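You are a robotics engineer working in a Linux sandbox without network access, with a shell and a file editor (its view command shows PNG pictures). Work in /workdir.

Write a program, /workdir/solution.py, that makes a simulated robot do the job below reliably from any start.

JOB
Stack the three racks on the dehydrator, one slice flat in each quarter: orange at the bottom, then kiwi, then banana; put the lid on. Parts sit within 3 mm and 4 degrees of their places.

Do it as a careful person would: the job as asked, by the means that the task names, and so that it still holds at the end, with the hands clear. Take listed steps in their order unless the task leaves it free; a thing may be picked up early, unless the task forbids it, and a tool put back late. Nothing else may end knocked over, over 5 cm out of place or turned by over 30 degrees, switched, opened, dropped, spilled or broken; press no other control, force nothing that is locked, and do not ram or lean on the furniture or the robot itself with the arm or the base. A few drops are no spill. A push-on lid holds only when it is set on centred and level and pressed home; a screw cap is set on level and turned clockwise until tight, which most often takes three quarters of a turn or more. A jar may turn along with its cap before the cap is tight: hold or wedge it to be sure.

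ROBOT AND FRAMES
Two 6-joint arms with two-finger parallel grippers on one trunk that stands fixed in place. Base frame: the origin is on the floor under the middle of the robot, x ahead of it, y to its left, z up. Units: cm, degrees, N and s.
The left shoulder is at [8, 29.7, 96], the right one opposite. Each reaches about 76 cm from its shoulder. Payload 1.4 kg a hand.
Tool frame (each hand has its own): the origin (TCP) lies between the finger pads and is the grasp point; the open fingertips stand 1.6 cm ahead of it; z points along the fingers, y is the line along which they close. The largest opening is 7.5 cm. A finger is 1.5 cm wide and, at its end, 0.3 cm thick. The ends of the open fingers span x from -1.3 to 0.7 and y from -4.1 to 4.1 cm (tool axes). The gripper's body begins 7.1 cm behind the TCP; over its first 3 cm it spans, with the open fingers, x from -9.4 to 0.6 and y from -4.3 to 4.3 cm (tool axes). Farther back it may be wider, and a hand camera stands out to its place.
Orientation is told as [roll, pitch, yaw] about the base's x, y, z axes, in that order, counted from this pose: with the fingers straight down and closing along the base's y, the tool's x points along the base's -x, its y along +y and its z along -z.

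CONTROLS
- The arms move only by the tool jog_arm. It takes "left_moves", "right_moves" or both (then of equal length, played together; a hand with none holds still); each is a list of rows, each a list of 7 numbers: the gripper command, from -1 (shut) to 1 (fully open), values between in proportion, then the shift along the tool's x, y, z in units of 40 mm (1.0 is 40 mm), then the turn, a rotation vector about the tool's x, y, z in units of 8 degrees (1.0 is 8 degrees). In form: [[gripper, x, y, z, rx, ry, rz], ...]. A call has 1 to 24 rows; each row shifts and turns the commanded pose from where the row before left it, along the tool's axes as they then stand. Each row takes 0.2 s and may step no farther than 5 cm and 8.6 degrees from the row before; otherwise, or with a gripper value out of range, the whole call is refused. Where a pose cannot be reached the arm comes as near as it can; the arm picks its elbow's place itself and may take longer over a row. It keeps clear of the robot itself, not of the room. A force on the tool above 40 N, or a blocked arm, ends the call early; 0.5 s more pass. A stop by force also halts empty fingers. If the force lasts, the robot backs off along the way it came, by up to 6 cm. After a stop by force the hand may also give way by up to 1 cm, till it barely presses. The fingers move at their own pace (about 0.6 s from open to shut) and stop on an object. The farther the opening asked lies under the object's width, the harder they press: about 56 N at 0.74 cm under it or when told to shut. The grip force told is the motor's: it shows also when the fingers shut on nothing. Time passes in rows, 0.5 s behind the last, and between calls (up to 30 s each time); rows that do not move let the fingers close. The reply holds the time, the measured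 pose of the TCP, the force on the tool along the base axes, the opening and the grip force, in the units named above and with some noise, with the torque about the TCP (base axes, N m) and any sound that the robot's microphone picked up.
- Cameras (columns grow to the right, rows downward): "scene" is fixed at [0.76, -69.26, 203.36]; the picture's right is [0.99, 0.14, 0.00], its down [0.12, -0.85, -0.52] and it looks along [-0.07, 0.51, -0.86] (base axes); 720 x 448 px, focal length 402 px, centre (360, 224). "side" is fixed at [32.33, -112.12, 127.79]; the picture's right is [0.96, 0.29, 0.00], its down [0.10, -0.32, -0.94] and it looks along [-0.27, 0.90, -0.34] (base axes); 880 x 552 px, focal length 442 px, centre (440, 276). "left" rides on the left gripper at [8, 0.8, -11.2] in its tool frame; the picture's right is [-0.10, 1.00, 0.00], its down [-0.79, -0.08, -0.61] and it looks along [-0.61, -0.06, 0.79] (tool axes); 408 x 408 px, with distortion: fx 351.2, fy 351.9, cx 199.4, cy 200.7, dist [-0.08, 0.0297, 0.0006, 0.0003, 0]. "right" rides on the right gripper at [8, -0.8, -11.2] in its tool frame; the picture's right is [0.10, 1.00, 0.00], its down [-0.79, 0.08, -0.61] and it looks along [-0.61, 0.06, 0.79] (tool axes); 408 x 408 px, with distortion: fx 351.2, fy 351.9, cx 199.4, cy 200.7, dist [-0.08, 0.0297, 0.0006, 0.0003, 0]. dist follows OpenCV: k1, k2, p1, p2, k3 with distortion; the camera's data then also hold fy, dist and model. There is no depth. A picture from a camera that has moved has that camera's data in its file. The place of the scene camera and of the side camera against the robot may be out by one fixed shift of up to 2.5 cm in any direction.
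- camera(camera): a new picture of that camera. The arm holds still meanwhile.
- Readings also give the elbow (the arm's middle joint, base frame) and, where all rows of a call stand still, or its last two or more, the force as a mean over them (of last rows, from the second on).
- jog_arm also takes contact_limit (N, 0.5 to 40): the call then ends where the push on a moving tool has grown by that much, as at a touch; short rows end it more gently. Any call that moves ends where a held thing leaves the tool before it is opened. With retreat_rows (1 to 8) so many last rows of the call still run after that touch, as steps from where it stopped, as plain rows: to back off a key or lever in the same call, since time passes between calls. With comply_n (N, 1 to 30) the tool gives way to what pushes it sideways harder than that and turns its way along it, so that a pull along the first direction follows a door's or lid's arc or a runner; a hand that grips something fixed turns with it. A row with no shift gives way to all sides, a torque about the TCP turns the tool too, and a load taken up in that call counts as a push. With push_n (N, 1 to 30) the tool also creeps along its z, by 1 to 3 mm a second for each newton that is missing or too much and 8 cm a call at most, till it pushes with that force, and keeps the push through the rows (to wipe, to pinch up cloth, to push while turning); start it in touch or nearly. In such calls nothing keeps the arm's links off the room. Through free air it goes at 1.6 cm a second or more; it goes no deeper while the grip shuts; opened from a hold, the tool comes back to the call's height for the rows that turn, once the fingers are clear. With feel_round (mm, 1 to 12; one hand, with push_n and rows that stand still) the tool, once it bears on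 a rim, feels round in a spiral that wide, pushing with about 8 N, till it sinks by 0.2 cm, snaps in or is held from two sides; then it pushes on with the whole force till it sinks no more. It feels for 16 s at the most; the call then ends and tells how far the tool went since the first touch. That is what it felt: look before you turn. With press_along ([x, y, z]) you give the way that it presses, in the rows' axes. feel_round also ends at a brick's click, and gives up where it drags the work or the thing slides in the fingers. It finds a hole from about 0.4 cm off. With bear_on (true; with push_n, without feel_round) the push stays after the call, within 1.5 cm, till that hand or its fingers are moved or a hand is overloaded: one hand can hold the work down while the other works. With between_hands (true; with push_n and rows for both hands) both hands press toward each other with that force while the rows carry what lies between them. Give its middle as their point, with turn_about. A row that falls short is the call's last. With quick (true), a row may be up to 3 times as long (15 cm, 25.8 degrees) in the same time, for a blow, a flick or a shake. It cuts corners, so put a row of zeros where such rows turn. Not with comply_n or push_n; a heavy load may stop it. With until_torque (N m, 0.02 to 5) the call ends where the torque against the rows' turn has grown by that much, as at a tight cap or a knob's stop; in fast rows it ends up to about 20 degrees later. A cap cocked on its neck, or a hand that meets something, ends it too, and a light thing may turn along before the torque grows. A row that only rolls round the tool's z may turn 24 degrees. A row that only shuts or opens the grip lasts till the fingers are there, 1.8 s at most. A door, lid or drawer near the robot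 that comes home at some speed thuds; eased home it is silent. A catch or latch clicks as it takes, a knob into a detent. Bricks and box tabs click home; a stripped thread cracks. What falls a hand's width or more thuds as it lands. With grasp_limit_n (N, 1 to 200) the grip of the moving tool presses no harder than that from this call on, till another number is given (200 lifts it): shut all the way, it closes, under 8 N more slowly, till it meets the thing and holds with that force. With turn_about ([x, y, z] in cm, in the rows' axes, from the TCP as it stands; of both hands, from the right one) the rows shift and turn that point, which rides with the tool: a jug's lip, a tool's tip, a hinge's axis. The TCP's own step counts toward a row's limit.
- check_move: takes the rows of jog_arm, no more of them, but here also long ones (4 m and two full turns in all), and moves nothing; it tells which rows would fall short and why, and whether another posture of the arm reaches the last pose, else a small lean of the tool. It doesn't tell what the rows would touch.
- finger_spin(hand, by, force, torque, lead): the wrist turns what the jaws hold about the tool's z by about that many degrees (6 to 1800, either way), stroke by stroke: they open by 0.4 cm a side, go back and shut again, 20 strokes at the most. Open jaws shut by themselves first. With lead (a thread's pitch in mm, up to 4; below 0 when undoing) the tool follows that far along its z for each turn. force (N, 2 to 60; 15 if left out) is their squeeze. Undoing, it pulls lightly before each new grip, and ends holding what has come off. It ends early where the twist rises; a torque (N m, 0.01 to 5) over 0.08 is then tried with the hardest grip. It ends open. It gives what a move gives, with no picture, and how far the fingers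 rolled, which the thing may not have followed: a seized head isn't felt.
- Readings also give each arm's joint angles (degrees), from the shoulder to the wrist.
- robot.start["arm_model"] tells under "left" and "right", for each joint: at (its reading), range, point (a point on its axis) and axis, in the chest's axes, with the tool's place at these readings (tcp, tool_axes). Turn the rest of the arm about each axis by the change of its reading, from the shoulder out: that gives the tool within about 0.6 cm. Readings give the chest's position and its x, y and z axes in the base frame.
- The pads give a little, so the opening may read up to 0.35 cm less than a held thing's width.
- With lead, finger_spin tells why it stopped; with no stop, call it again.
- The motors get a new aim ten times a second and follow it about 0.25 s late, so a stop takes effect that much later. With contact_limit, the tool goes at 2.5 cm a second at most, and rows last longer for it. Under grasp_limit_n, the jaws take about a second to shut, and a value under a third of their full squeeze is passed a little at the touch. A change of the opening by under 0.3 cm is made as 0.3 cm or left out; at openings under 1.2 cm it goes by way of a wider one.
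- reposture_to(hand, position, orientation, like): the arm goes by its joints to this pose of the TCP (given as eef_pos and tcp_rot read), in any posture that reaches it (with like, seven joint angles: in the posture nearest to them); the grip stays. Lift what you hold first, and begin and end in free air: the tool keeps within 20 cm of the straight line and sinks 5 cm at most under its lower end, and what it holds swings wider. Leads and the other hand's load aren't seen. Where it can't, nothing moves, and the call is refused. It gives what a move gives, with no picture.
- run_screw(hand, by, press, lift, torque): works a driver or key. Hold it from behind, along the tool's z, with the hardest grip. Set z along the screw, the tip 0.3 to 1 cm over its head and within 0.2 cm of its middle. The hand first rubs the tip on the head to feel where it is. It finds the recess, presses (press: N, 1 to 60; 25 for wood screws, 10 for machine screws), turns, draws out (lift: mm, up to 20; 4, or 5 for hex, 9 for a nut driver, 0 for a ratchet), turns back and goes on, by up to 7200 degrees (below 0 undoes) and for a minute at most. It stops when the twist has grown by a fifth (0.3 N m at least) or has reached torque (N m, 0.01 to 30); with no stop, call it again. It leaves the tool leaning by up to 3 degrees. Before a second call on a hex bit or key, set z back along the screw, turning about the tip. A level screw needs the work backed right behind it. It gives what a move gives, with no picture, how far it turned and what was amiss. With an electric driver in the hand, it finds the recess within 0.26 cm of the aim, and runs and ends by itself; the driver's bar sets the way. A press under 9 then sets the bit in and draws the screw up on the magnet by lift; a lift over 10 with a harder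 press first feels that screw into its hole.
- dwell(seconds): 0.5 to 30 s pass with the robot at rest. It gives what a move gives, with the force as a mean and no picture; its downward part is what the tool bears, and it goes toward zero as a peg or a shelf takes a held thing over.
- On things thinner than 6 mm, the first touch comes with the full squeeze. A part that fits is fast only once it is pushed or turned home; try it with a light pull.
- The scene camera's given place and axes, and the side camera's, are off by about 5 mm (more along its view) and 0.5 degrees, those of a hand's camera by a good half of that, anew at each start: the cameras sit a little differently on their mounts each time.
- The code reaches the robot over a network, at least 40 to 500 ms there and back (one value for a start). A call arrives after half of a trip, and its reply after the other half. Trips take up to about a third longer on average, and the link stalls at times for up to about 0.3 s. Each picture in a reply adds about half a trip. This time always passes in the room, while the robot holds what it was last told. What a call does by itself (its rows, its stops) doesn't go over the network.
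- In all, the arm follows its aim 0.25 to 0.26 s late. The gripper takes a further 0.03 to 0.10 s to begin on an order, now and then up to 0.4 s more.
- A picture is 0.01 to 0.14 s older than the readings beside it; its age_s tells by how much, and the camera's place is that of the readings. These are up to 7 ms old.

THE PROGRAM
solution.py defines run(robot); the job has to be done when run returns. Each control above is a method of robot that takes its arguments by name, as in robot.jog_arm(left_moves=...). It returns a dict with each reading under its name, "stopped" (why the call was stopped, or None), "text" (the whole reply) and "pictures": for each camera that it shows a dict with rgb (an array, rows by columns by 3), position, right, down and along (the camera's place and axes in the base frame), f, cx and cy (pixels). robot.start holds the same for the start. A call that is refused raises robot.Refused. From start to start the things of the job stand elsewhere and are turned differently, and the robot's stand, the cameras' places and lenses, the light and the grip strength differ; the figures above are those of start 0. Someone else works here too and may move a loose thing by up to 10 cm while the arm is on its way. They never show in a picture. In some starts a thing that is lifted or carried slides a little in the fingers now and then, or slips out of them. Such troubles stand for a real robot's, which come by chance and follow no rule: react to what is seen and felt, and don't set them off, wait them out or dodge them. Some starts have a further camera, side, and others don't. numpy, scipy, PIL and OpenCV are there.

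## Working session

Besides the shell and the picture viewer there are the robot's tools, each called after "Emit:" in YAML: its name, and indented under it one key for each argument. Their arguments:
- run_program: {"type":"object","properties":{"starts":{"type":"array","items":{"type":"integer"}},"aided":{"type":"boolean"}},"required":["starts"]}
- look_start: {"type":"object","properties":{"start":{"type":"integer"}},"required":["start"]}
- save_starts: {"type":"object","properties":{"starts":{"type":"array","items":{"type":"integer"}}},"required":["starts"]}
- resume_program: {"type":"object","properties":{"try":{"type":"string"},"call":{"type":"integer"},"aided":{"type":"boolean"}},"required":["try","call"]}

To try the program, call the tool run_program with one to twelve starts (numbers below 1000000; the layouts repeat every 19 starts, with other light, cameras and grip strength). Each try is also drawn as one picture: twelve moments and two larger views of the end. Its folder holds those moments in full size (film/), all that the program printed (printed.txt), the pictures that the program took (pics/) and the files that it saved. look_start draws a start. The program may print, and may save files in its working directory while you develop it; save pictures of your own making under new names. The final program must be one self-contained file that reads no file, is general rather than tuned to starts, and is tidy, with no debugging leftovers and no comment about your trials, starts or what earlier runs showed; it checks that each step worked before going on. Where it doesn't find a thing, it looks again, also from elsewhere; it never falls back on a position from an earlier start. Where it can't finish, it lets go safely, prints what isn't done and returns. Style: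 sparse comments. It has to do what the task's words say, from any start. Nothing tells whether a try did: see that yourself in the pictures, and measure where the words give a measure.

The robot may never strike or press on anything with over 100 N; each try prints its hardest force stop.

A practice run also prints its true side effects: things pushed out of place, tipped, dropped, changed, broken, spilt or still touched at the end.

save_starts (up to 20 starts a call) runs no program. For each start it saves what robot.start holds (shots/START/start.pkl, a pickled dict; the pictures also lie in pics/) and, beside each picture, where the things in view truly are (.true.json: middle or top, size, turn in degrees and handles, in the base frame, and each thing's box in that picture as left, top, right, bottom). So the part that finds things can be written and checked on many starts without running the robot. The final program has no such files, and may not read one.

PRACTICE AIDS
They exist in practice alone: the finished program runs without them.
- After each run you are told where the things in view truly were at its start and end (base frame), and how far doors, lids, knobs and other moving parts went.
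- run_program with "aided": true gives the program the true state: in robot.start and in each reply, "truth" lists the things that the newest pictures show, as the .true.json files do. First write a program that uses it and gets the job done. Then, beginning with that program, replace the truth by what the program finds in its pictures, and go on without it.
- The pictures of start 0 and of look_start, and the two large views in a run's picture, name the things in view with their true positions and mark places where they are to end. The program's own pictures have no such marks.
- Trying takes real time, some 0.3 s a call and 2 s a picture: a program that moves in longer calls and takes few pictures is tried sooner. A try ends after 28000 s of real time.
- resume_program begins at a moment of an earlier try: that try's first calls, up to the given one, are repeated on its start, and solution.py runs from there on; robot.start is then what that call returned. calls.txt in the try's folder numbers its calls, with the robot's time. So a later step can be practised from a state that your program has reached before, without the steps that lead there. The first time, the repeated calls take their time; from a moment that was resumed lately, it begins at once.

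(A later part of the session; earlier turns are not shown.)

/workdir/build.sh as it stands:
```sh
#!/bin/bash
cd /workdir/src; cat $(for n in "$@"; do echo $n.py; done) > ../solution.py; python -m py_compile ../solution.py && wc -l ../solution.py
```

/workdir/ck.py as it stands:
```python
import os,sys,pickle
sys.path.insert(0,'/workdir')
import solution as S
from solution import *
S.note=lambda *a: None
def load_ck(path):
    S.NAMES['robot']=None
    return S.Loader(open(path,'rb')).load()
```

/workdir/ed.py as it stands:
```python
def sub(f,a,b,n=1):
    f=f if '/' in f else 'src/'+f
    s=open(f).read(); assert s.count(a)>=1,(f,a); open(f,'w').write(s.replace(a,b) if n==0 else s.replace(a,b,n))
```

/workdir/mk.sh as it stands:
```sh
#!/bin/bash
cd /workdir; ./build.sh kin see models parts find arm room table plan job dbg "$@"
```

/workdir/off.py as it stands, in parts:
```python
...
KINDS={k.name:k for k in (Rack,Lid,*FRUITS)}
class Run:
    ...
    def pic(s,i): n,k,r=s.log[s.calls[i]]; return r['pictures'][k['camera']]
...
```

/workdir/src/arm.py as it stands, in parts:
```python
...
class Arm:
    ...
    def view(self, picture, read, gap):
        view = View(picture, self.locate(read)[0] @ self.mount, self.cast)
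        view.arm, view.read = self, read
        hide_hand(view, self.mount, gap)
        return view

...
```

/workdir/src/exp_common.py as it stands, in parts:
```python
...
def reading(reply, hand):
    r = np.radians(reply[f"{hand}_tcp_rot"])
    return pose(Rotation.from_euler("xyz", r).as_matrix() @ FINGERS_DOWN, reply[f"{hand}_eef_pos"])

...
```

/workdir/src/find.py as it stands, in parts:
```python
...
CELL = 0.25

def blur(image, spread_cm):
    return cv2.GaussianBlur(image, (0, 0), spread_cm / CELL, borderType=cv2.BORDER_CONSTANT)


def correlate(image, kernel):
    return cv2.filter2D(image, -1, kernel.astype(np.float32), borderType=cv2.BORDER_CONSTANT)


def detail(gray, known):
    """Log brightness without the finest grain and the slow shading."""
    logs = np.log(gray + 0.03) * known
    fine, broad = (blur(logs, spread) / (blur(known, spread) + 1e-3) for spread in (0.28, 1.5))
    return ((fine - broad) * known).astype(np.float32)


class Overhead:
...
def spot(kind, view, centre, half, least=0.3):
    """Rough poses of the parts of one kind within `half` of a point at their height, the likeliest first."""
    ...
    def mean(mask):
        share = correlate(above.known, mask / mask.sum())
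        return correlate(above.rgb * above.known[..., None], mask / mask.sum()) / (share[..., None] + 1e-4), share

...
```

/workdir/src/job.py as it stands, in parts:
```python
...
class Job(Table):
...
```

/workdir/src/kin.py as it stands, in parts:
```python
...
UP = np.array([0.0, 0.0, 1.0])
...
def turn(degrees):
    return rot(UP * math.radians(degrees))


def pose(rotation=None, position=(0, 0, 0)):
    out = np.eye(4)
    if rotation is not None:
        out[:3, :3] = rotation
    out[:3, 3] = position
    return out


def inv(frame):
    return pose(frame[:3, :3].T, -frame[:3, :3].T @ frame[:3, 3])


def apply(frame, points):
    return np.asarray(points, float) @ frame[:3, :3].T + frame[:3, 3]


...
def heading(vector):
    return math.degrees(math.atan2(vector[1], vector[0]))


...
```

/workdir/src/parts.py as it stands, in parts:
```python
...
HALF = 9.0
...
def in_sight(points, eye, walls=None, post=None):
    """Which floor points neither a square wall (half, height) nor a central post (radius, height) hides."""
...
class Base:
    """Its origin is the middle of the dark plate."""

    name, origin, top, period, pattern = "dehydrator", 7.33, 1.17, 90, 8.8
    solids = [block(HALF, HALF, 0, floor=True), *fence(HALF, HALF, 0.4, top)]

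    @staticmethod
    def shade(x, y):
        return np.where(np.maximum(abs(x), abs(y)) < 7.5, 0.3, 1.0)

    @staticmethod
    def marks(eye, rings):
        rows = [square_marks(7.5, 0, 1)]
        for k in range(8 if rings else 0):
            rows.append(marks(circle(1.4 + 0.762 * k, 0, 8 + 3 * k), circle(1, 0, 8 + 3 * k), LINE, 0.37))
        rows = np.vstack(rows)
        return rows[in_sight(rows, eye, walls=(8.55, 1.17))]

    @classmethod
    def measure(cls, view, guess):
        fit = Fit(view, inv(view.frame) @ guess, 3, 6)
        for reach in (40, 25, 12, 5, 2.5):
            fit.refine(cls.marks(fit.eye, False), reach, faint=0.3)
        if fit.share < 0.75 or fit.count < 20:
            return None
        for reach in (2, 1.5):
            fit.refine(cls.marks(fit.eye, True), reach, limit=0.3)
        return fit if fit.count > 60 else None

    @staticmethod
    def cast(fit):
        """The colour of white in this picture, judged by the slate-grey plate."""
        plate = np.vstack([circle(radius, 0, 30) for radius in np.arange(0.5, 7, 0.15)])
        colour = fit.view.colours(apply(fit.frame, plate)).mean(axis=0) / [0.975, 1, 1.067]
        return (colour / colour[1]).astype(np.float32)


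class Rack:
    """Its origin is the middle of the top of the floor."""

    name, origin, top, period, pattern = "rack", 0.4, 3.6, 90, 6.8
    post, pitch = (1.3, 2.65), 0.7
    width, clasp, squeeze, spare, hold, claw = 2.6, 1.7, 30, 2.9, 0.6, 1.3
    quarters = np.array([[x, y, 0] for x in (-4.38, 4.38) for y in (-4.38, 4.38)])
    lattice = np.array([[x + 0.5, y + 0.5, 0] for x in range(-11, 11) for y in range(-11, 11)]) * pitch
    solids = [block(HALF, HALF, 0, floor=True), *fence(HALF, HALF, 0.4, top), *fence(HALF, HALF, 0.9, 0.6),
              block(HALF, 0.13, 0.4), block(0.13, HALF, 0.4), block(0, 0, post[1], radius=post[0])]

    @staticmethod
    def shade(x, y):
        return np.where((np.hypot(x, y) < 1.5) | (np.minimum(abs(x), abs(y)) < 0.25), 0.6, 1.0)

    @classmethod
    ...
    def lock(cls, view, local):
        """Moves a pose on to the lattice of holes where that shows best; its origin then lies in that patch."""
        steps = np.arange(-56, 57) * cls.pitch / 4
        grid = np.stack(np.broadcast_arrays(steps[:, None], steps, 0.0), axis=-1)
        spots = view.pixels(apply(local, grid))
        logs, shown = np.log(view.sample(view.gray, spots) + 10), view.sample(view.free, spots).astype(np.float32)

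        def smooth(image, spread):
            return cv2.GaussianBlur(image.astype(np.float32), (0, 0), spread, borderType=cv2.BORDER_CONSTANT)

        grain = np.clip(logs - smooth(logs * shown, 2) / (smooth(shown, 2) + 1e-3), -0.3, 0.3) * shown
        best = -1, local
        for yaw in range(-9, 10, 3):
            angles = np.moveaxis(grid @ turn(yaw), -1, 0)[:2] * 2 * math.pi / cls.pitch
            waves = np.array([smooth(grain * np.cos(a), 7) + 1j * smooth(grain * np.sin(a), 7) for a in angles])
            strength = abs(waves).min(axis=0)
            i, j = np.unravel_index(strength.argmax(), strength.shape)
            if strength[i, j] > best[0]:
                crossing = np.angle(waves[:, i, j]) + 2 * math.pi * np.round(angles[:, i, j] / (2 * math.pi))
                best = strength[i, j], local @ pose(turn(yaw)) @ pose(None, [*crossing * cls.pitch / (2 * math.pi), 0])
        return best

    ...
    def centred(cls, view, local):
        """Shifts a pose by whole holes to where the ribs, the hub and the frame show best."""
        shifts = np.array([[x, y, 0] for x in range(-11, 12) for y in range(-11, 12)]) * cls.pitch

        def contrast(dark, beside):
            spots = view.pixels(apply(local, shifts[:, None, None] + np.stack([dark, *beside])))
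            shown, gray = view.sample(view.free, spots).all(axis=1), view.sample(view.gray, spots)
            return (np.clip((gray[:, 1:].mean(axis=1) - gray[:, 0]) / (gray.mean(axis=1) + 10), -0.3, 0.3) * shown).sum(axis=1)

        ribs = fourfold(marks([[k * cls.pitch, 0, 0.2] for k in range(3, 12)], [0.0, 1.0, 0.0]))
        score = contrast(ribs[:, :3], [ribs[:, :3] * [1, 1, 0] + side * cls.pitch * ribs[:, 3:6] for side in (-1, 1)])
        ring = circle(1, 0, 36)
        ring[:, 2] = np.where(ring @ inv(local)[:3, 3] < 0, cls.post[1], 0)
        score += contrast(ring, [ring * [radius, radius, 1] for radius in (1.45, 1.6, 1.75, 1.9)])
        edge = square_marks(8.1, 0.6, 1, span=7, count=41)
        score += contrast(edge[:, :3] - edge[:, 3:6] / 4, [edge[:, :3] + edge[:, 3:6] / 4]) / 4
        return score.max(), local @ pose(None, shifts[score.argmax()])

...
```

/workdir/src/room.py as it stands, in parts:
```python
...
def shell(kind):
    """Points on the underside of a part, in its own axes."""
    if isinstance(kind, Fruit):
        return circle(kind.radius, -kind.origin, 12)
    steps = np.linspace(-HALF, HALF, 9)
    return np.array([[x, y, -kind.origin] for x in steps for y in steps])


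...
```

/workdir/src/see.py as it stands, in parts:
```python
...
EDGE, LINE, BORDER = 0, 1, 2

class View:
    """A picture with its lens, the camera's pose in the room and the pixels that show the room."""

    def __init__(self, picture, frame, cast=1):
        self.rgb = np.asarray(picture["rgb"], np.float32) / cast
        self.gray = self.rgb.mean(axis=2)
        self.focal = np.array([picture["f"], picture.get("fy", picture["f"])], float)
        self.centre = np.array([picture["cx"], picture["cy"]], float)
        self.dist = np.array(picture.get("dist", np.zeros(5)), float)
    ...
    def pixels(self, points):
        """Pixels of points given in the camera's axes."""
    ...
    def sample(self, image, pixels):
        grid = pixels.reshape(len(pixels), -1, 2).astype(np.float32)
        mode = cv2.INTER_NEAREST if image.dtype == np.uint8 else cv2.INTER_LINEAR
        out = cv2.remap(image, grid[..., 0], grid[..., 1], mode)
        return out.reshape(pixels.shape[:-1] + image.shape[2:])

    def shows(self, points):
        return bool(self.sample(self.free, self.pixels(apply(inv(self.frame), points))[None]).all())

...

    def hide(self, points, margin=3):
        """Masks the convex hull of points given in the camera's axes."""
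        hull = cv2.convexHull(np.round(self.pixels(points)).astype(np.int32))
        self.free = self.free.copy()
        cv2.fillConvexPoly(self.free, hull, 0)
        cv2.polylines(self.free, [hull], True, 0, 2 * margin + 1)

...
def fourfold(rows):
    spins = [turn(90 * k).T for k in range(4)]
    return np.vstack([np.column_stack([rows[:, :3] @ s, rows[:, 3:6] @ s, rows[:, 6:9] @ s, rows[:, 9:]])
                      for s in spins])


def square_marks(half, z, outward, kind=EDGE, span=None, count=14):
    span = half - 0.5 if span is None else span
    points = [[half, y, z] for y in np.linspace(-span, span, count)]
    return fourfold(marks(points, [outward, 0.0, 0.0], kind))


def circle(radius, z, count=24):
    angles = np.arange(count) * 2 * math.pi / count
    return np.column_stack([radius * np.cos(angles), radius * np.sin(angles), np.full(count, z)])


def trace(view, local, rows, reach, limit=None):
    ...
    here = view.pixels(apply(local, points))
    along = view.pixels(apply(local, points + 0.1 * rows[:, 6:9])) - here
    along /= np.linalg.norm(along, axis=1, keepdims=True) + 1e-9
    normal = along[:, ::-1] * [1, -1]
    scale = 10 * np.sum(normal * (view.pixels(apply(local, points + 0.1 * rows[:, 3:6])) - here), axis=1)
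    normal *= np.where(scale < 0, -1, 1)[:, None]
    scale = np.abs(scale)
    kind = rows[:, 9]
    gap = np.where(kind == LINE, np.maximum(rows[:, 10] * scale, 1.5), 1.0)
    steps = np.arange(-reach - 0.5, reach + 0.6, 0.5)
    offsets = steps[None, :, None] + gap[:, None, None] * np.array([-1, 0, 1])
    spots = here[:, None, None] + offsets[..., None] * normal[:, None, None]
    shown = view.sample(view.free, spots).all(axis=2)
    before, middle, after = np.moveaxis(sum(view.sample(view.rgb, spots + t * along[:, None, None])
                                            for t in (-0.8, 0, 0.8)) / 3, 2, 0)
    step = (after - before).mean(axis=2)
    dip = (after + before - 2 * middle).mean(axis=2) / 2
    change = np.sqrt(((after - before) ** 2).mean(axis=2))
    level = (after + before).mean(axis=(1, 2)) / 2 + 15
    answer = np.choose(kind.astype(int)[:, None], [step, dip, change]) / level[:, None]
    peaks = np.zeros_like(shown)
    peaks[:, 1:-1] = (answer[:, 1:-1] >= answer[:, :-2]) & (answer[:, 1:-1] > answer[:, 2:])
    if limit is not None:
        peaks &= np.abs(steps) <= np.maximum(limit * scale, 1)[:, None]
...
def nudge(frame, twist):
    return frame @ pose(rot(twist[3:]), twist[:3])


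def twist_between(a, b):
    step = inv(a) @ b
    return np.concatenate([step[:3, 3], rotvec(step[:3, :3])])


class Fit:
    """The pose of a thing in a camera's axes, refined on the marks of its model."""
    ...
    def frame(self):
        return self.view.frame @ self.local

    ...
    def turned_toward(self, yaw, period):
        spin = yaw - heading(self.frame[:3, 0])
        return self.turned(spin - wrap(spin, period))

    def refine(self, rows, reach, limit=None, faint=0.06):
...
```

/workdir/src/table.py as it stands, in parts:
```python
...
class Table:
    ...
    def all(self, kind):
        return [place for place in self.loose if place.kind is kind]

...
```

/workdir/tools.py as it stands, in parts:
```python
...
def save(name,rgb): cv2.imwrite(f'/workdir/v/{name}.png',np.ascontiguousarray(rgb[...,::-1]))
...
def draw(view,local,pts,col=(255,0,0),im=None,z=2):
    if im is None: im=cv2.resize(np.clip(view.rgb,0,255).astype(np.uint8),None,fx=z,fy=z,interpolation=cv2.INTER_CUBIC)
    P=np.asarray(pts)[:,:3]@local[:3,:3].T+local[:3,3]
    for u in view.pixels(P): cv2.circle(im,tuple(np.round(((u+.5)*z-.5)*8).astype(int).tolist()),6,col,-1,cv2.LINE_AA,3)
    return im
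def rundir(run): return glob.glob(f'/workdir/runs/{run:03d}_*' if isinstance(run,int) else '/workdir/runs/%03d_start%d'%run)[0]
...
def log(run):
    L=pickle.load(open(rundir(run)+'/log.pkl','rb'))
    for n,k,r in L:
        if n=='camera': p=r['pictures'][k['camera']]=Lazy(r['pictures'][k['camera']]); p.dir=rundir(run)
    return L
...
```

View /workdir/v/g.png

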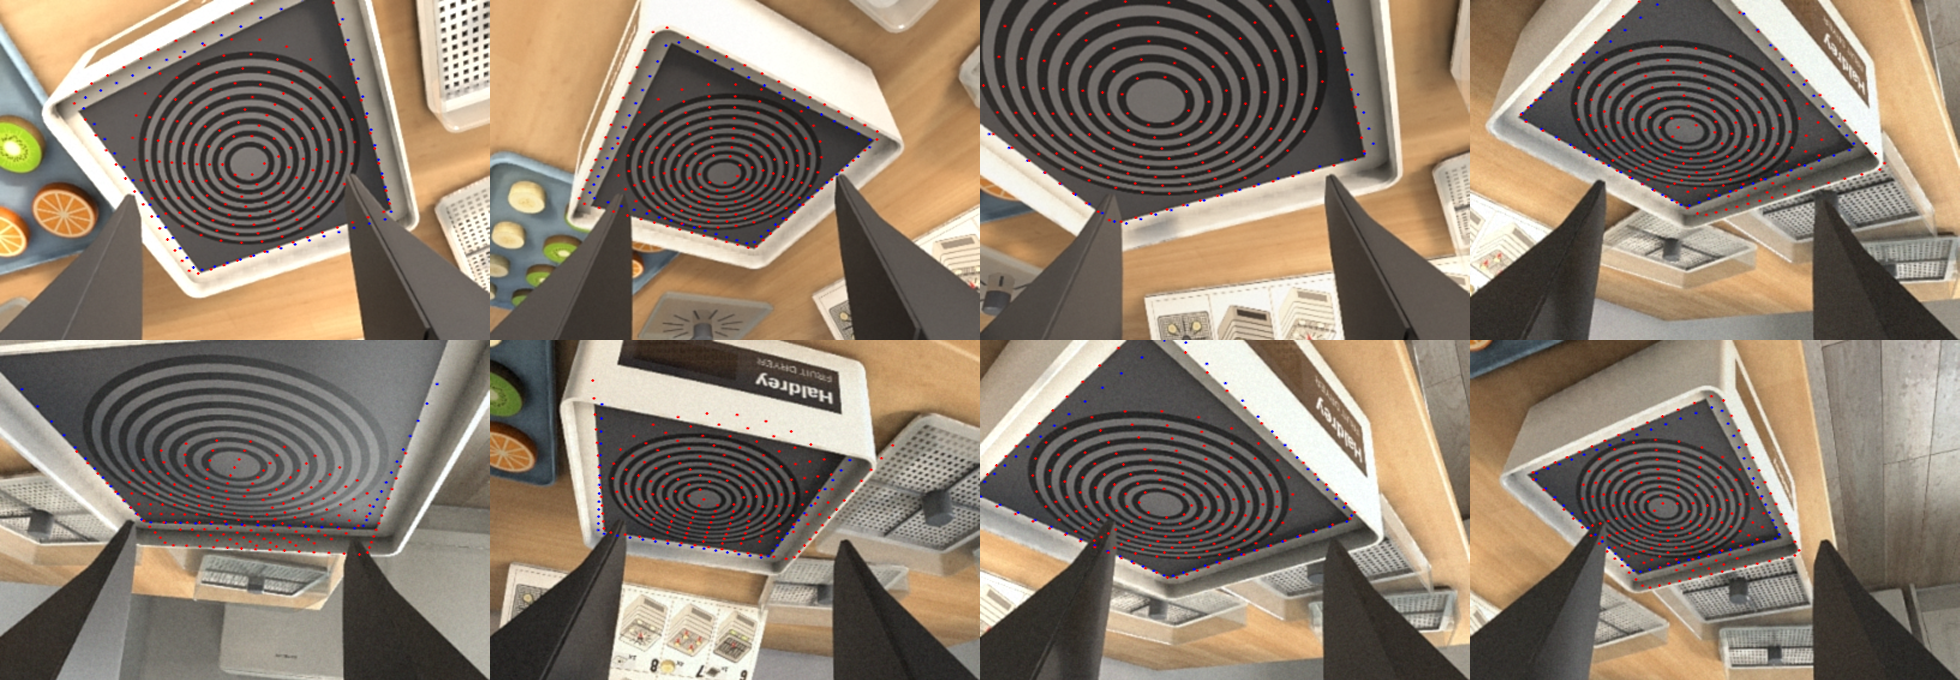

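```bash
cd /workdir && cat > /tmp/p.py <<'E'
import sys; sys.path.insert(0,'/workdir')
from ed import *
s=open('src/parts.py').read()
a=s.index('    @staticmethod\n    def marks(eye, rings):'); b=s.index('    @staticmethod\n    def cast(fit):')
new='''    @staticmethod
    def marks(eye, rings, outline=False):
        rows = [marks(circle(1.4 + 0.762 * k, 0, 12 + 3 * k), circle(1, 0, 12 + 3 * k), LINE, 0.37) for k in range(rings)]
        rows = np.vstack(rows + outline * [square_marks(7.5, 0, 1)])
        return rows[in_sight(rows, eye, walls=(8.55, 1.17))]

    @classmethod
    def measure(cls, view, guess):
        local, shifts = inv(view.frame) @ guess, square_grid(np.arange(-25, 26) * 0.1)
        rings = [circle(radius, 0) for radius in (1.4, 0.6, 1.0, 1.78)]
        local = local @ pose(None, shifts[view.darkness(apply(local, shifts[:, None, None] + rings)).argmax()])
        fit = Fit(view, local, 3, 6)
        for count in (1, 2, 3, 4, 6, 8):
            fit.refine(cls.marks(fit.eye, count), 5, limit=0.3)
        edge = np.array([square_marks(half, 0, 1, span=7)[:, :3] for half in (7.3, 7.7)])
        yaws = np.arange(-15, 15.1, 0.5)
        yaw = yaws[view.darkness(np.array([apply(fit.local @ pose(turn(yaw)), edge) for yaw in yaws])).argmax()]
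        fit = Fit(view, fit.local @ pose(turn(yaw)), 3, 6)
        for reach in (4, 2, 1.5):
            fit.refine(cls.marks(fit.eye, 8, outline=True), reach, limit=0.3)
        return fit if fit.share > 0.75 and fit.count > 80 else None

'''
open('src/parts.py','w').write(s[:a]+new+s[b:])
sub('see.py','''    def hide(self, points, margin=3):''','''    def darkness(self, points):
        """For each trial, how much darker its first set of points is than the sets beside it."""
        spots = self.pixels(points)
        shown, gray = self.sample(self.free, spots).all(axis=1), self.sample(self.gray, spots)
        return (np.clip((gray[:, 1:].mean(axis=1) - gray[:, 0]) / (gray.mean(axis=1) + 10), -0.3, 0.3) * shown).sum(axis=1)

    def hide(self, points, margin=3):''')
sub('see.py','''def circle(radius''','''def square_grid(steps, z=0.0):
    return np.array([[x, y, z] for x in steps for y in steps])


def circle(radius''')
s=open('src/parts.py').read()
a=s.index('        shifts = np.array([[x, y, 0] for x in range(-11, 12)'); b=s.index('        ribs = fourfold(')
s=s[:a]+'''        shifts = square_grid(np.arange(-11, 12) * cls.pitch)

        def contrast(dark, beside):
            return view.darkness(apply(local, shifts[:, None, None] + np.stack([dark, *beside])))

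'''+s[b:]
s=s.replace("quarters = np.array([[x, y, 0] for x in (-4.38, 4.38) for y in (-4.38, 4.38)])","quarters = square_grid([-4.38, 4.38])")
s=s.replace("lattice = np.array([[x + 0.5, y + 0.5, 0] for x in range(-11, 11) for y in range(-11, 11)]) * pitch","lattice = square_grid(np.arange(-10.5, 11) * pitch)")
open('src/parts.py','w').write(s)
sub('room.py','''    steps = np.linspace(-HALF, HALF, 9)
    return np.array([[x, y, -kind.origin] for x in steps for y in steps])''','''    return square_grid(np.linspace(-HALF, HALF, 9), -kind.origin)''')
E
python /tmp/p.py && ./mk.sh && cat > e2.py <<'E'
from tools import *
from ck import *
import time
def allshots(run):
    L=log(run)
    class R: pass
    r=R(); r.start=L[0][2]
    job=Job(r)
    last={h:L[0][2] for h in('left','right')}
    out=[]
    for n,k,rep in L[1:]:
        if n=='jog_arm':
            h='left' if 'left_moves' in k else 'right'; last[h]=rep
        elif n=='camera':
            h=k['camera']; arm=job.left if h=='left' else job.right
            out.append((arm,rep['pictures'][h],reading(last[h],h),last[h][h+'_finger_gap'],rep.get('truth')))
    return job,out
if __name__=='__main__':
  for run in [(14,6),(14,3),(14,15),(14,18),(10,0),(10,1),(10,10),(10,7)]:
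    if not os.path.exists(rundir(run)+'/log.pkl'): continue
    job,sh=allshots(run); res=[]
    for i,(arm,p,read,gap,tr) in enumerate(sh[:26]):
        t=[t for t in tr or [] if 'base' in t['name']]
        if not t: continue
        t=t[0]; v=arm.view(p,read,gap)
        c=np.array([*t['centre'][:2],t['foot_top_z'][0]+7.33])
        if not v.shows(c[None]): continue
        o=[]
        for dz in (0,2,-2):
            sp=spot(Base,v,c+dz*UP,11)
            f=sp and Base.measure(v,sp[0][1])
            o.append('%.2f'%f.share if f else '-' if sp else 'x')
        res.append('%d%s:'%(i,arm.hand[0])+'/'.join(o))
    print(run,*res)
E
python e2.py
```

```text
1957 ../solution.py
(14, 6) 0l:0.98/0.98/0.98 1l:0.87/-/0.87 2l:1.00/1.00/1.00 3l:0.95/-/0.89 4l:0.99/0.99/0.99 13l:-/-/- 15r:1.00/-/- 16r:0.86/-/- 17r:1.00/-/1.00 18r:0.90/-/0.90 19r:1.00/1.00/- 20r:1.00/-/1.00
(14, 3) 0l:0.88/0.88/0.98 1l:0.86/0.86/0.89 2l:1.00/1.00/1.00 3l:0.88/-/0.88 4l:0.96/0.92/0.93 12l:-/-/- 13l:1.00/1.00/1.00 14r:1.00/1.00/- 15r:0.90/0.87/- 16r:1.00/1.00/- 17r:-/0.85/- 18r:0.99/0.99/-
(14, 15) 0l:0.89/-/0.88 1l:0.84/-/0.83 2l:0.97/-/0.94 3l:0.84/x/0.84 5l:0.95/0.93/0.86 11l:-/-/- 12l:1.00/-/1.00 13l:x/x/- 14r:0.90/-/- 15r:0.93/-/- 16r:0.86/-/- 17r:0.98/-/0.98
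(14, 18) 1l:0.99/0.99/0.99 2l:0.82/0.83/0.89 3l:1.00/1.00/1.00 4l:0.84/0.85/0.84 14l:1.00/1.00/1.00 15r:1.00/1.00/1.00 16r:0.97/-/- 17r:0.98/0.98/- 18r:0.95/-/-Traceback (most recent call last):
  File "/workdir/e2.py", line 21, in <module>
    job,sh=allshots(run); res=[]
           ~~~~~~~~^^^^^
  File "/workdir/e2.py", line 5, in allshots
    L=log(run)
  File "/workdir/tools.py", line 49, in log
    for n,k,r in L:
        ^^^^^
ValueError: too many values to unpack (expected 3)
```

```bash
cd /workdir && cat > /tmp/p.py <<'E'
import sys; sys.path.insert(0,'/workdir')
from ed import *
sub('parts.py','''        local, shifts = inv(view.frame) @ guess, square_grid(np.arange(-25, 26) * 0.1)
        rings = [circle(radius, 0) for radius in (1.4, 0.6, 1.0, 1.78)]
        local = local @ pose(None, shifts[view.darkness(apply(local, shifts[:, None, None] + rings)).argmax()])
        fit = Fit(view, local, 3, 6)
        for count in (1, 2, 3, 4, 6, 8):''','''        fit = Fit(view, cls.lock(view, inv(view.frame) @ guess), 3, 6)
        for count in (2, 3, 4, 6, 8):''')
sub('parts.py','''    @classmethod
    def measure(cls, view, guess):
        fit = Fit(view, cls.lock(''','''    @staticmethod
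    def lock(view, local):
        """Moves a pose on to the middle of the rings, and to the distance that their size tells."""
        grid, grain = view.grain(local, np.arange(-80, 81) * 0.1, 4)
        best = -math.inf, local
        for scale in np.arange(0.8, 1.25, 0.04):
            out = np.linalg.norm(grid[40:-40, 40:-40], axis=-1) / scale
            score = correlate(grain, -np.cos(2 * math.pi * (out - 1.4) / 0.762) * (abs(out - 2.16) < 1.14)) / scale ** 2
            if score.max() > best[0]:
                best = score.max(), pose(local[:3, :3], apply(local, grid.reshape(-1, 3)[score.argmax()]) / scale)
        return best[1]

    @classmethod
    def measure(cls, view, guess):
        fit = Fit(view, cls.lock(''')
sub('parts.py','''        steps = np.arange(-56, 57) * cls.pitch / 4
        grid = np.stack(np.broadcast_arrays(steps[:, None], steps, 0.0), axis=-1)
        spots = view.pixels(apply(local, grid))
        logs, shown = np.log(view.sample(view.gray, spots) + 10), view.sample(view.free, spots).astype(np.float32)

        def smooth(image, spread):
            return cv2.GaussianBlur(image.astype(np.float32), (0, 0), spread, borderType=cv2.BORDER_CONSTANT)

        grain = np.clip(logs - smooth(logs * shown, 2) / (smooth(shown, 2) + 1e-3), -0.3, 0.3) * shown
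''','''        grid, grain = view.grain(local, np.arange(-56, 57) * cls.pitch / 4, 2)
''')
sub('see.py','''    def hide(self, points, margin=3):''','''    def grain(self, local, steps, spread):
        """A grid on a part's face, and the fine changes of brightness over it."""
        grid = np.stack(np.broadcast_arrays(steps[:, None], steps, 0.0), axis=-1)
        spots = self.pixels(apply(local, grid))
        logs, shown = np.log(self.sample(self.gray, spots) + 10), self.sample(self.free, spots)
        return grid, np.clip(logs - smooth(logs * shown, spread) / (smooth(shown, spread) + 1e-3), -0.3, 0.3) * shown

    def hide(self, points, margin=3):''')
sub('see.py','''class View:''','''def smooth(image, spread):
    return cv2.GaussianBlur(image.astype(np.float32), (0, 0), spread, borderType=cv2.BORDER_CONSTANT)


def correlate(image, kernel):
    return cv2.filter2D(image, -1, kernel.astype(np.float32), borderType=cv2.BORDER_CONSTANT)


class View:''')
sub('find.py','''def blur(image, spread_cm):
    return cv2.GaussianBlur(image, (0, 0), spread_cm / CELL, borderType=cv2.BORDER_CONSTANT)


def correlate(image, kernel):
    return cv2.filter2D(image, -1, kernel.astype(np.float32), borderType=cv2.BORDER_CONSTANT)


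''','')
sub('find.py','''(blur(logs, spread) / (blur(known, spread) + 1e-3) for spread in (0.28, 1.5))''','''(smooth(logs, cm / CELL) / (smooth(known, cm / CELL) + 1e-3) for cm in (0.28, 1.5))''')
sub('/workdir/e2.py',",(10,0),(10,1),(10,10),(10,7)",",(12,18)")
sub('/workdir/e2.py',"(0,2,-2)","(0,3,-3)")
E
python /tmp/p.py && ./mk.sh && time python e2.py
```

```text
1965 ../solution.py
(14, 6) 0l:0.98/0.98/0.98 1l:0.92/0.92/0.87 2l:1.00/1.00/1.00 3l:0.95/x/0.95 4l:0.99/0.99/0.99 13l:1.00/1.00/1.00 15r:1.00/0.99/1.00 16r:0.86/-/- 17r:1.00/1.00/1.00 18r:0.90/0.90/0.90 19r:1.00/1.00/1.00 20r:1.00/1.00/1.00
(14, 3) 0l:0.98/0.88/0.88 1l:0.86/x/0.88 2l:1.00/1.00/1.00 3l:0.86/0.86/0.84 4l:0.96/0.96/0.96 12l:-/-/- 13l:1.00/1.00/1.00 14r:1.00/1.00/- 15r:0.87/0.89/- 16r:1.00/1.00/- 17r:0.83/0.83/- 18r:0.99/0.99/0.99
(14, 15) 0l:0.93/0.92/0.90 1l:0.82/0.85/0.83 2l:0.97/0.94/0.96 3l:0.84/-/0.89 5l:0.92/0.83/0.92 11l:-/-/1.00 12l:1.00/1.00/1.00 13l:x/x/1.00 14r:0.90/-/- 15r:0.93/-/- 16r:0.86/-/- 17r:0.98/-/0.98
(14, 18) 1l:0.99/0.99/0.99 2l:0.83/0.83/0.83 3l:1.00/1.00/1.00 4l:0.85/0.85/- 14l:1.00/1.00/1.00 15r:1.00/1.00/1.00 16r:0.97/-/- 17r:0.98/0.98/x 18r:0.95/-/-Traceback (most recent call last):
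  File "/workdir/e2.py", line 21, in <module>
    job,sh=allshots(run); res=[]
           ~~~~~~~~^^^^^
  File "/workdir/e2.py", line 8, in allshots
    job=Job(r)
  File "/workdir/solution.py", line 1514, in __init__
    super().__init__(robot)
    ~~~~~~~~~~~~~~~~^^^^^^^
  File "/workdir/solution.py", line 1112, in __init__
    self.left, self.right = self.arms = [Arm(robot, hand) for hand in ("left", "right")]
                                         ~~~^^^^^^^^^^^^^
  File "/workdir/solution.py", line 774, in __init__
    self.mount = inv(self.read) @ camera_frame(start["pictures"][hand])
                                               ~~~~~~~~~~~~~~~~~^^^^^^
KeyError: 'left'

real	0m15.635s
user	0m15.409s
sys	0m0.461s
```

```bash
cd /workdir && ls runs/*/log.pkl runs/*/meas.pkl; ls runs/011_start18 | head -30; ls runs/011_start18/pics | head -5; ls runs/011_start18/pics | wc -l; cat > e3.py <<'E'
from e2 import *
job,sh=allshots((14,15))
ims=[]
for i in (14,15,16,1):
    arm,p,read,gap,tr=sh[i]
    t=[t for t in tr or [] if 'base' in t['name']][0]; v=arm.view(p,read,gap)
    c=np.array([*t['centre'][:2],t['foot_top_z'][0]+7.33])
    for dz in (0,3,-3):
        sp=spot(Base,v,c+dz*UP,11)
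        print(i,dz,c,t['yaw']%90,[(round(s,2),f[:3,3],heading(f[:3,0])) for s,f in sp[:3]])
        if sp:
            l=Base.lock(v,inv(v.frame)@sp[0][1]); print('    ',(v.frame@l)[:3,3])
            ims.append(draw(v,l,Base.marks(inv(l)[:3,3],8,True),(255,0,0),z=1.2)[:300])
save('g',grid(ims,3))
E
python e3.py
```

```text
runs/003_start1/log.pkl
runs/004_start1/log.pkl
runs/006_start1/log.pkl
runs/007_start12/log.pkl
runs/007_start2/log.pkl
runs/008_start11/log.pkl
runs/008_start11/meas.pkl
runs/008_start2/log.pkl
runs/008_start2/meas.pkl
runs/009_start2/meas.pkl
runs/010_start0/log.pkl
runs/010_start1/log.pkl
runs/010_start10/log.pkl
runs/010_start15/log.pkl
runs/010_start18/log.pkl
runs/010_start3/log.pkl
runs/010_start6/log.pkl
runs/010_start7/log.pkl
runs/011_start1/meas.pkl
runs/011_start18/meas.pkl
runs/012_start18/log.pkl
runs/012_start18/meas.pkl
runs/013_start18/log.pkl
runs/013_start18/meas.pkl
runs/014_start15/log.pkl
runs/014_start15/meas.pkl
runs/014_start18/log.pkl
runs/014_start18/meas.pkl
runs/014_start3/log.pkl
runs/014_start3/meas.pkl
runs/014_start6/log.pkl
runs/014_start6/meas.pkl
calls.txt
ck139.pkl
ck164.pkl
ck195.pkl
ck226.pkl
ck257.pkl
ck53.pkl
ck62.pkl
ck66.pkl
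ck80.pkl
ck82.pkl
ck90.pkl
ck95.pkl
film.png
meas.pkl
notes.txt
printed.txt
solution.py
0
14 0 [52.   30.3  81.33] 84.0 [(np.float32(0.68), array([52.12, 29.68, 81.33]), 85.0)]
     [52.27 30.16 81.33]
14 3 [52.   30.3  81.33] 84.0 [(np.float32(0.33), array([49.88, 25.93, 84.33]), 0.0)]
     [47.8  23.33 83.92]
14 -3 [52.   30.3  81.33] 84.0 [(np.float32(0.64), array([60.88, 40.42, 78.33]), 85.0), (np.float32(0.37), array([56.88, 20.93, 78.33]), 85.0)]
     [54.83 33.22 80.12]
15 0 [52.   30.3  81.33] 84.0 [(np.float32(0.68), array([52.12, 29.68, 81.33]), 85.0)]
     [52.18 30.27 81.33]
15 3 [52.   30.3  81.33] 84.0 [(np.float32(0.3), array([50.62, 25.43, 84.33]), 85.0)]
     [48.14 22.94 83.92]
15 -3 [52.   30.3  81.33] 84.0 [(np.float32(0.65), array([60.12, 40.92, 78.33]), 85.0), (np.float32(0.39), array([57.12, 21.43, 78.33]), 85.0)]
     [55.   34.24 79.81]
16 0 [52.   30.3  81.33] 84.0 [(np.float32(0.81), array([53.12, 30.43, 81.33]), 0.0)]
     [52.62 30.52 81.33]
16 3 [52.   30.3  81.33] 84.0 [(np.float32(0.36), array([47.62, 27.43, 84.33]), 85.0)]
     [48.79 27.37 82.89]
16 -3 [52.   30.3  81.33] 84.0 [(np.float32(0.65), array([59.12, 38.42, 78.33]), 85.0)]
     [56.62 32.81 79.95]
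1 0 [52.   30.3  81.33] 84.0 [(np.float32(0.63), array([51.12, 29.93, 81.33]), 85.0)]
     [51.87 30.39 80.6 ]
1 3 [52.   30.3  81.33] 84.0 [(np.float32(0.35), array([48.12, 30.18, 84.33]), 0.0)]
     [51.9  30.32 80.7 ]
1 -3 [52.   30.3  81.33] 84.0 [(np.float32(0.35), array([53.88, 30.18, 78.33]), 85.0)]
     [51.96 30.45 80.53]ls: cannot access 'runs/011_start18/pics': No such file or directory
ls: cannot access 'runs/011_start18/pics': No such file or directory
```

View /workdir/v/g.png

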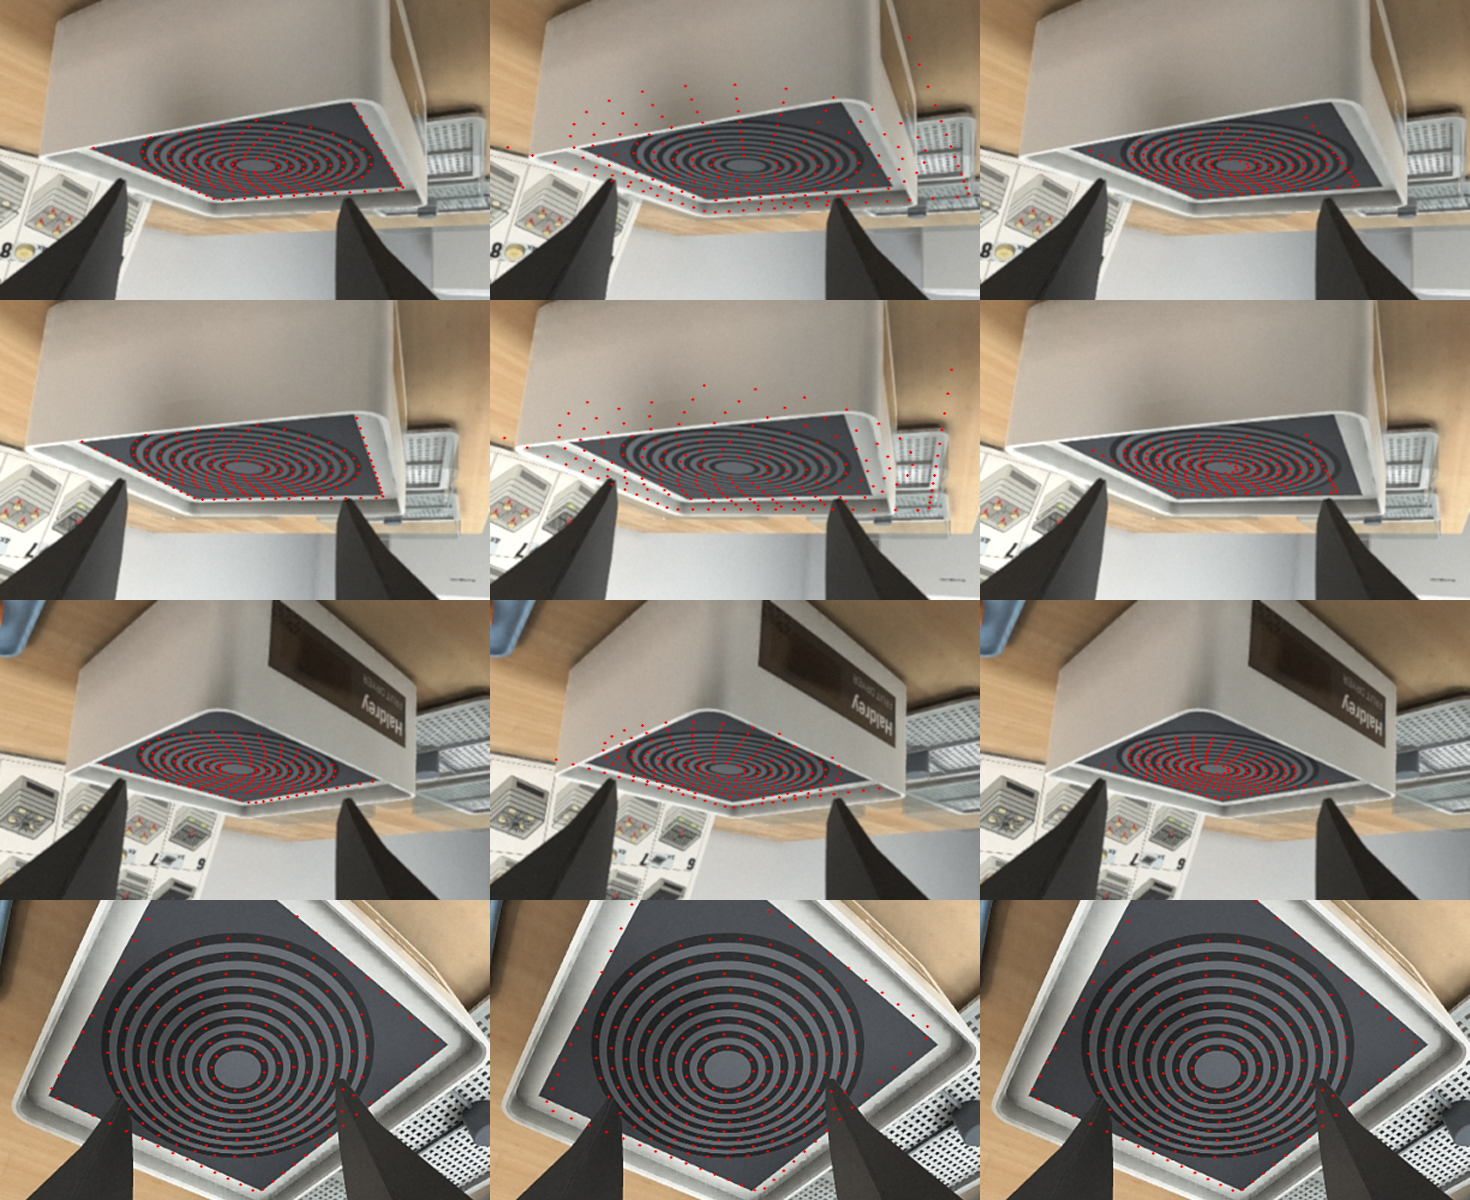

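```bash
cd /workdir && cat > /tmp/p.py <<'E'
import sys; sys.path.insert(0,'/workdir')
from ed import *
sub('parts.py',"np.arange(0.8, 1.25, 0.04)","np.geomspace(0.62, 1.6, 25)")
sub('parts.py',"grid[40:-40, 40:-40]","grid[28:-28, 28:-28]")
sub('/workdir/e2.py',",(12,18)","")
E
python /tmp/p.py && ./mk.sh && python e2.py; cat > e4.py <<'E'
from off import *
rng=np.random.default_rng(0)
for run in [(12,18),(14,18),(14,15)]:
    R=Run(run)
    for m in R.meas:
        if m['kind'] in('rack','lid') and m['fit'] and m['pic']>=0 and m in [] or (m['kind'] in('rack','lid') and m['fit'] and m['pic']>=0 and abs(m['sig']-(R.pic(m['pic'])['rgb'][:9,:9]/m['cast']).mean(2).sum())<.5):
            v=R.view(m); F=m['fit'][0]; K=KINDS[m['kind']]; o=[]; sh=[]
            for k in range(6):
                g=nudge(F,rng.normal(size=6)*[.3,.3,.3,.02,.02,.02]); f=K.measure(v,g)
                if f: o.append(twist_between(F,f.turned_toward(heading(F[:3,0]),K.period).frame)); sh.append(f.share)
            o=np.array(o)*[10,10,10,57,57,57]
            print(run,m['pic'],m['kind'],len(o),'d%.0f'%np.linalg.norm(f.local[:3,3]),'sh%.2f'%np.mean(sh),o.mean(0),o.std(0))
E
python e4.py
```

```text
1965 ../solution.py
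(14, 6) 0l:0.98/0.98/0.98 1l:0.92/0.92/0.92 2l:1.00/1.00/1.00 3l:0.94/x/0.95 4l:0.99/0.99/0.99 13l:1.00/1.00/1.00 15r:1.00/0.99/1.00 16r:0.86/0.86/0.86 17r:1.00/1.00/1.00 18r:0.91/0.90/0.91 19r:1.00/1.00/1.00 20r:1.00/1.00/1.00
(14, 3) 0l:0.98/0.88/0.88 1l:0.86/x/0.89 2l:1.00/1.00/1.00 3l:0.86/0.86/0.86 4l:0.96/0.93/0.96 12l:-/-/- 13l:1.00/1.00/1.00 14r:1.00/1.00/1.00 15r:0.87/0.89/0.89 16r:1.00/1.00/1.00 17r:0.83/0.83/0.85 18r:0.99/0.99/0.99
(14, 15) 0l:0.93/0.92/0.92 1l:0.81/0.82/0.83 2l:0.95/0.94/0.96 3l:0.84/0.83/0.89 5l:0.85/0.96/0.82 11l:-/-/1.00 12l:1.00/1.00/1.00 13l:x/x/1.00 14r:0.90/0.92/0.90 15r:0.93/0.93/0.93 16r:0.86/0.83/0.83 17r:0.98/0.97/0.98
(14, 18) 1l:0.99/0.99/0.99 2l:0.88/0.85/0.84 3l:1.00/1.00/1.00 4l:0.84/0.84/0.85 14l:1.00/1.00/1.00 15r:1.00/1.00/1.00 16r:0.97/0.97/0.97 17r:0.98/0.98/x 18r:0.95/0.95/0.95
(14, 18) 25 lid 5 d24 sh1.00 [ 0.01  0.   -0.    0.   -0.   -0.  ] [0.01 0.   0.   0.   0.   0.  ]
(14, 18) 26 lid 6 d24 sh1.00 [ 0.01  0.   -0.    0.   -0.    0.  ] [0.03 0.01 0.01 0.   0.   0.01]
(14, 18) 27 lid 5 d24 sh1.00 [ 0.   -0.    0.    0.    0.01  0.01] [0.01 0.01 0.01 0.01 0.01 0.02]
(14, 18) 28 lid 6 d24 sh1.00 [-0.02 -0.01  0.01  0.    0.    0.  ] [0.01 0.   0.   0.   0.   0.  ]
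(14, 15) 24 lid 4 d24 sh1.00 [-0.   -0.01  0.   -0.01 -0.   -0.01] [0.01 0.01 0.01 0.   0.   0.01]
(14, 15) 25 lid 6 d23 sh1.00 [ 0.01  0.   -0.    0.   -0.    0.  ] [0.01 0.   0.   0.   0.   0.  ]
```

```bash
cd /workdir && sed -i 's/for run in \[(12,18),(14,18),(14,15)\]/for run in [(8,11),(8,2),(14,15)]/; s/m\[.sig.\]-(R.pic/m.get("sig",0)-("sig" in m)*(R.pic/' e4.py && python e4.py 2>&1 | tail -22; cat > /tmp/p.py <<'E'
import sys; sys.path.insert(0,'/workdir')
from ed import *
sub('see.py',"np.array([-1, 0, 1])\n","np.array([-0.8, -0.35, 0, 0.35, 0.8])\n")
sub('see.py',"np.maximum(rows[:, 10] * scale, 1.5), 1.0)","np.maximum(rows[:, 10] * scale, 1.8), 1.25)")
sub('see.py','''    before, middle, after = np.moveaxis(sum(view.sample(view.rgb, spots + t * along[:, None, None])
                                            for t in (-0.8, 0, 0.8)) / 3, 2, 0)
''','''    taps = sum(view.sample(view.rgb, spots + t * along[:, None, None]) for t in (-0.8, 0, 0.8)) / 3
    before, middle, after = taps[:, :, 0], taps[:, :, 1:-1].mean(axis=2), taps[:, :, -1]
''')
E
cp src/see.py /tmp/see_old.py; python /tmp/p.py && ./mk.sh && python e2.py;  python e4.py 2>&1 | tail -22
```

```text
(8, 11) 25 rack 6 d21 sh0.94 [ 0.46 -0.41 -0.7  -0.21  0.07 -0.07] [0.66 0.62 1.03 0.33 0.12 0.12]
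Traceback (most recent call last):
  File "/workdir/e4.py", line 12, in <module>
    print(run,m['pic'],m['kind'],len(o),'d%.0f'%np.linalg.norm(f.local[:3,3]),'sh%.2f'%np.mean(sh),o.mean(0),o.std(0))
                                                               ^^^^^^^
AttributeError: 'NoneType' object has no attribute 'local'
1965 ../solution.py
(14, 6) 0l:1.00/1.00/1.00 1l:1.00/1.00/1.00 2l:1.00/1.00/1.00 3l:1.00/x/1.00 4l:1.00/1.00/1.00 13l:1.00/1.00/1.00 15r:1.00/1.00/1.00 16r:1.00/1.00/1.00 17r:1.00/1.00/1.00 18r:1.00/1.00/1.00 19r:1.00/1.00/1.00 20r:1.00/1.00/1.00
(14, 3) 0l:1.00/1.00/1.00 1l:1.00/x/1.00 2l:1.00/1.00/1.00 3l:1.00/1.00/1.00 4l:1.00/1.00/1.00 12l:-/-/- 13l:1.00/1.00/1.00 14r:1.00/1.00/1.00 15r:1.00/1.00/1.00 16r:1.00/1.00/1.00 17r:1.00/1.00/1.00 18r:1.00/1.00/1.00
(14, 15) 0l:1.00/1.00/1.00 1l:1.00/1.00/1.00 2l:1.00/1.00/1.00 3l:1.00/1.00/1.00 5l:1.00/1.00/1.00 11l:-/-/1.00 12l:1.00/1.00/1.00 13l:x/x/1.00 14r:0.88/0.89/0.88 15r:0.88/0.88/0.88 16r:0.82/0.81/0.81 17r:0.97/0.96/0.97
(14, 18) 1l:1.00/1.00/1.00 2l:1.00/1.00/1.00 3l:1.00/1.00/1.00 4l:1.00/1.00/1.00 14l:1.00/1.00/1.00 15r:1.00/1.00/1.00 16r:1.00/1.00/1.00 17r:0.99/0.99/x 18r:1.00/1.00/1.00
(8, 11) 25 rack 6 d21 sh1.00 [ 0.66 -0.67 -0.25  0.47  0.23  0.01] [0. 0. 0. 0. 0. 0.]
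(8, 11) 26 rack 6 d15 sh0.98 [-1.08 -0.43  0.47  0.61 -0.46  0.47] [0. 0. 0. 0. 0. 0.]
(8, 11) 27 rack 6 d22 sh1.00 [ 0.47 -0.46 -0.    0.46  0.14 -0.01] [0. 0. 0. 0. 0. 0.]
(8, 2) 25 rack 6 d22 sh1.00 [ 0.72  0.64 -0.26 -0.38  0.31 -0.04] [0. 0. 0. 0. 0. 0.]
(8, 2) 26 rack 6 d21 sh1.00 [ 0.69  0.66 -0.37 -0.37  0.27 -0.03] [0. 0. 0. 0. 0. 0.]
(8, 2) 27 rack 6 d16 sh1.00 [ 0.87  0.88 -0.31 -0.29  0.22 -0.02] [0. 0. 0. 0. 0. 0.]
(8, 2) 28 rack 6 d22 sh1.00 [-0.33 -0.    1.28 -1.05 -0.2  -0.23] [0. 0. 0. 0. 0. 0.]
Traceback (most recent call last):
  File "/workdir/e4.py", line 12, in <module>
    print(run,m['pic'],m['kind'],len(o),'d%.0f'%np.linalg.norm(f.local[:3,3]),'sh%.2f'%np.mean(sh),o.mean(0),o.std(0))
                                                               ^^^^^^^
AttributeError: 'NoneType' object has no attribute 'local'
```

```bash
cd /workdir && sed -i 's/fit.share > 0.75 and fit.count > 80/fit.share > 0.7 and fit.count > 80/' src/parts.py; grep -h -E "forget|load|unseen|laid" runs/012_start18/notes.txt | cut -c1-150; echo; grep -h -E "forget|load|unseen|laid" runs/013_start18/notes.txt | cut -c1-150; for s in 3 15 18; do grep -h -E "forget|load|unseen|laid" runs/014_start$s/notes.txt | cut -c1-150; done; cat src/exp6.py
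```

```text
[181 266 p35] forget banana [ 42.15 -15.52  75.78]

def EXP(job):
    job.survey()
    checkpoint(job)
    part = job.all(Lid)[0]
    note("lid", part.centre, part.yaw, [apart(a.kin.foot, part.centre) for a in job.arms])
    _, arm, hook, shift = Planner(job).pull(part)
    before = part.centre.copy()
    job.draw_closer(part, arm, hook, shift)
    job.revisit(part, arm)
    note("lid moved", part.centre - before, part.yaw, [apart(a.kin.foot, part.centre) for a in job.arms])
    checkpoint(job)
    job.check_top()
    job.persist(lambda: job.add(Rack), 10)
    job.tolerance = 0.3
    job.persist(lambda: job.fill(BANANA), 8)
    job.persist(lambda: job.add(Lid), 6)
```

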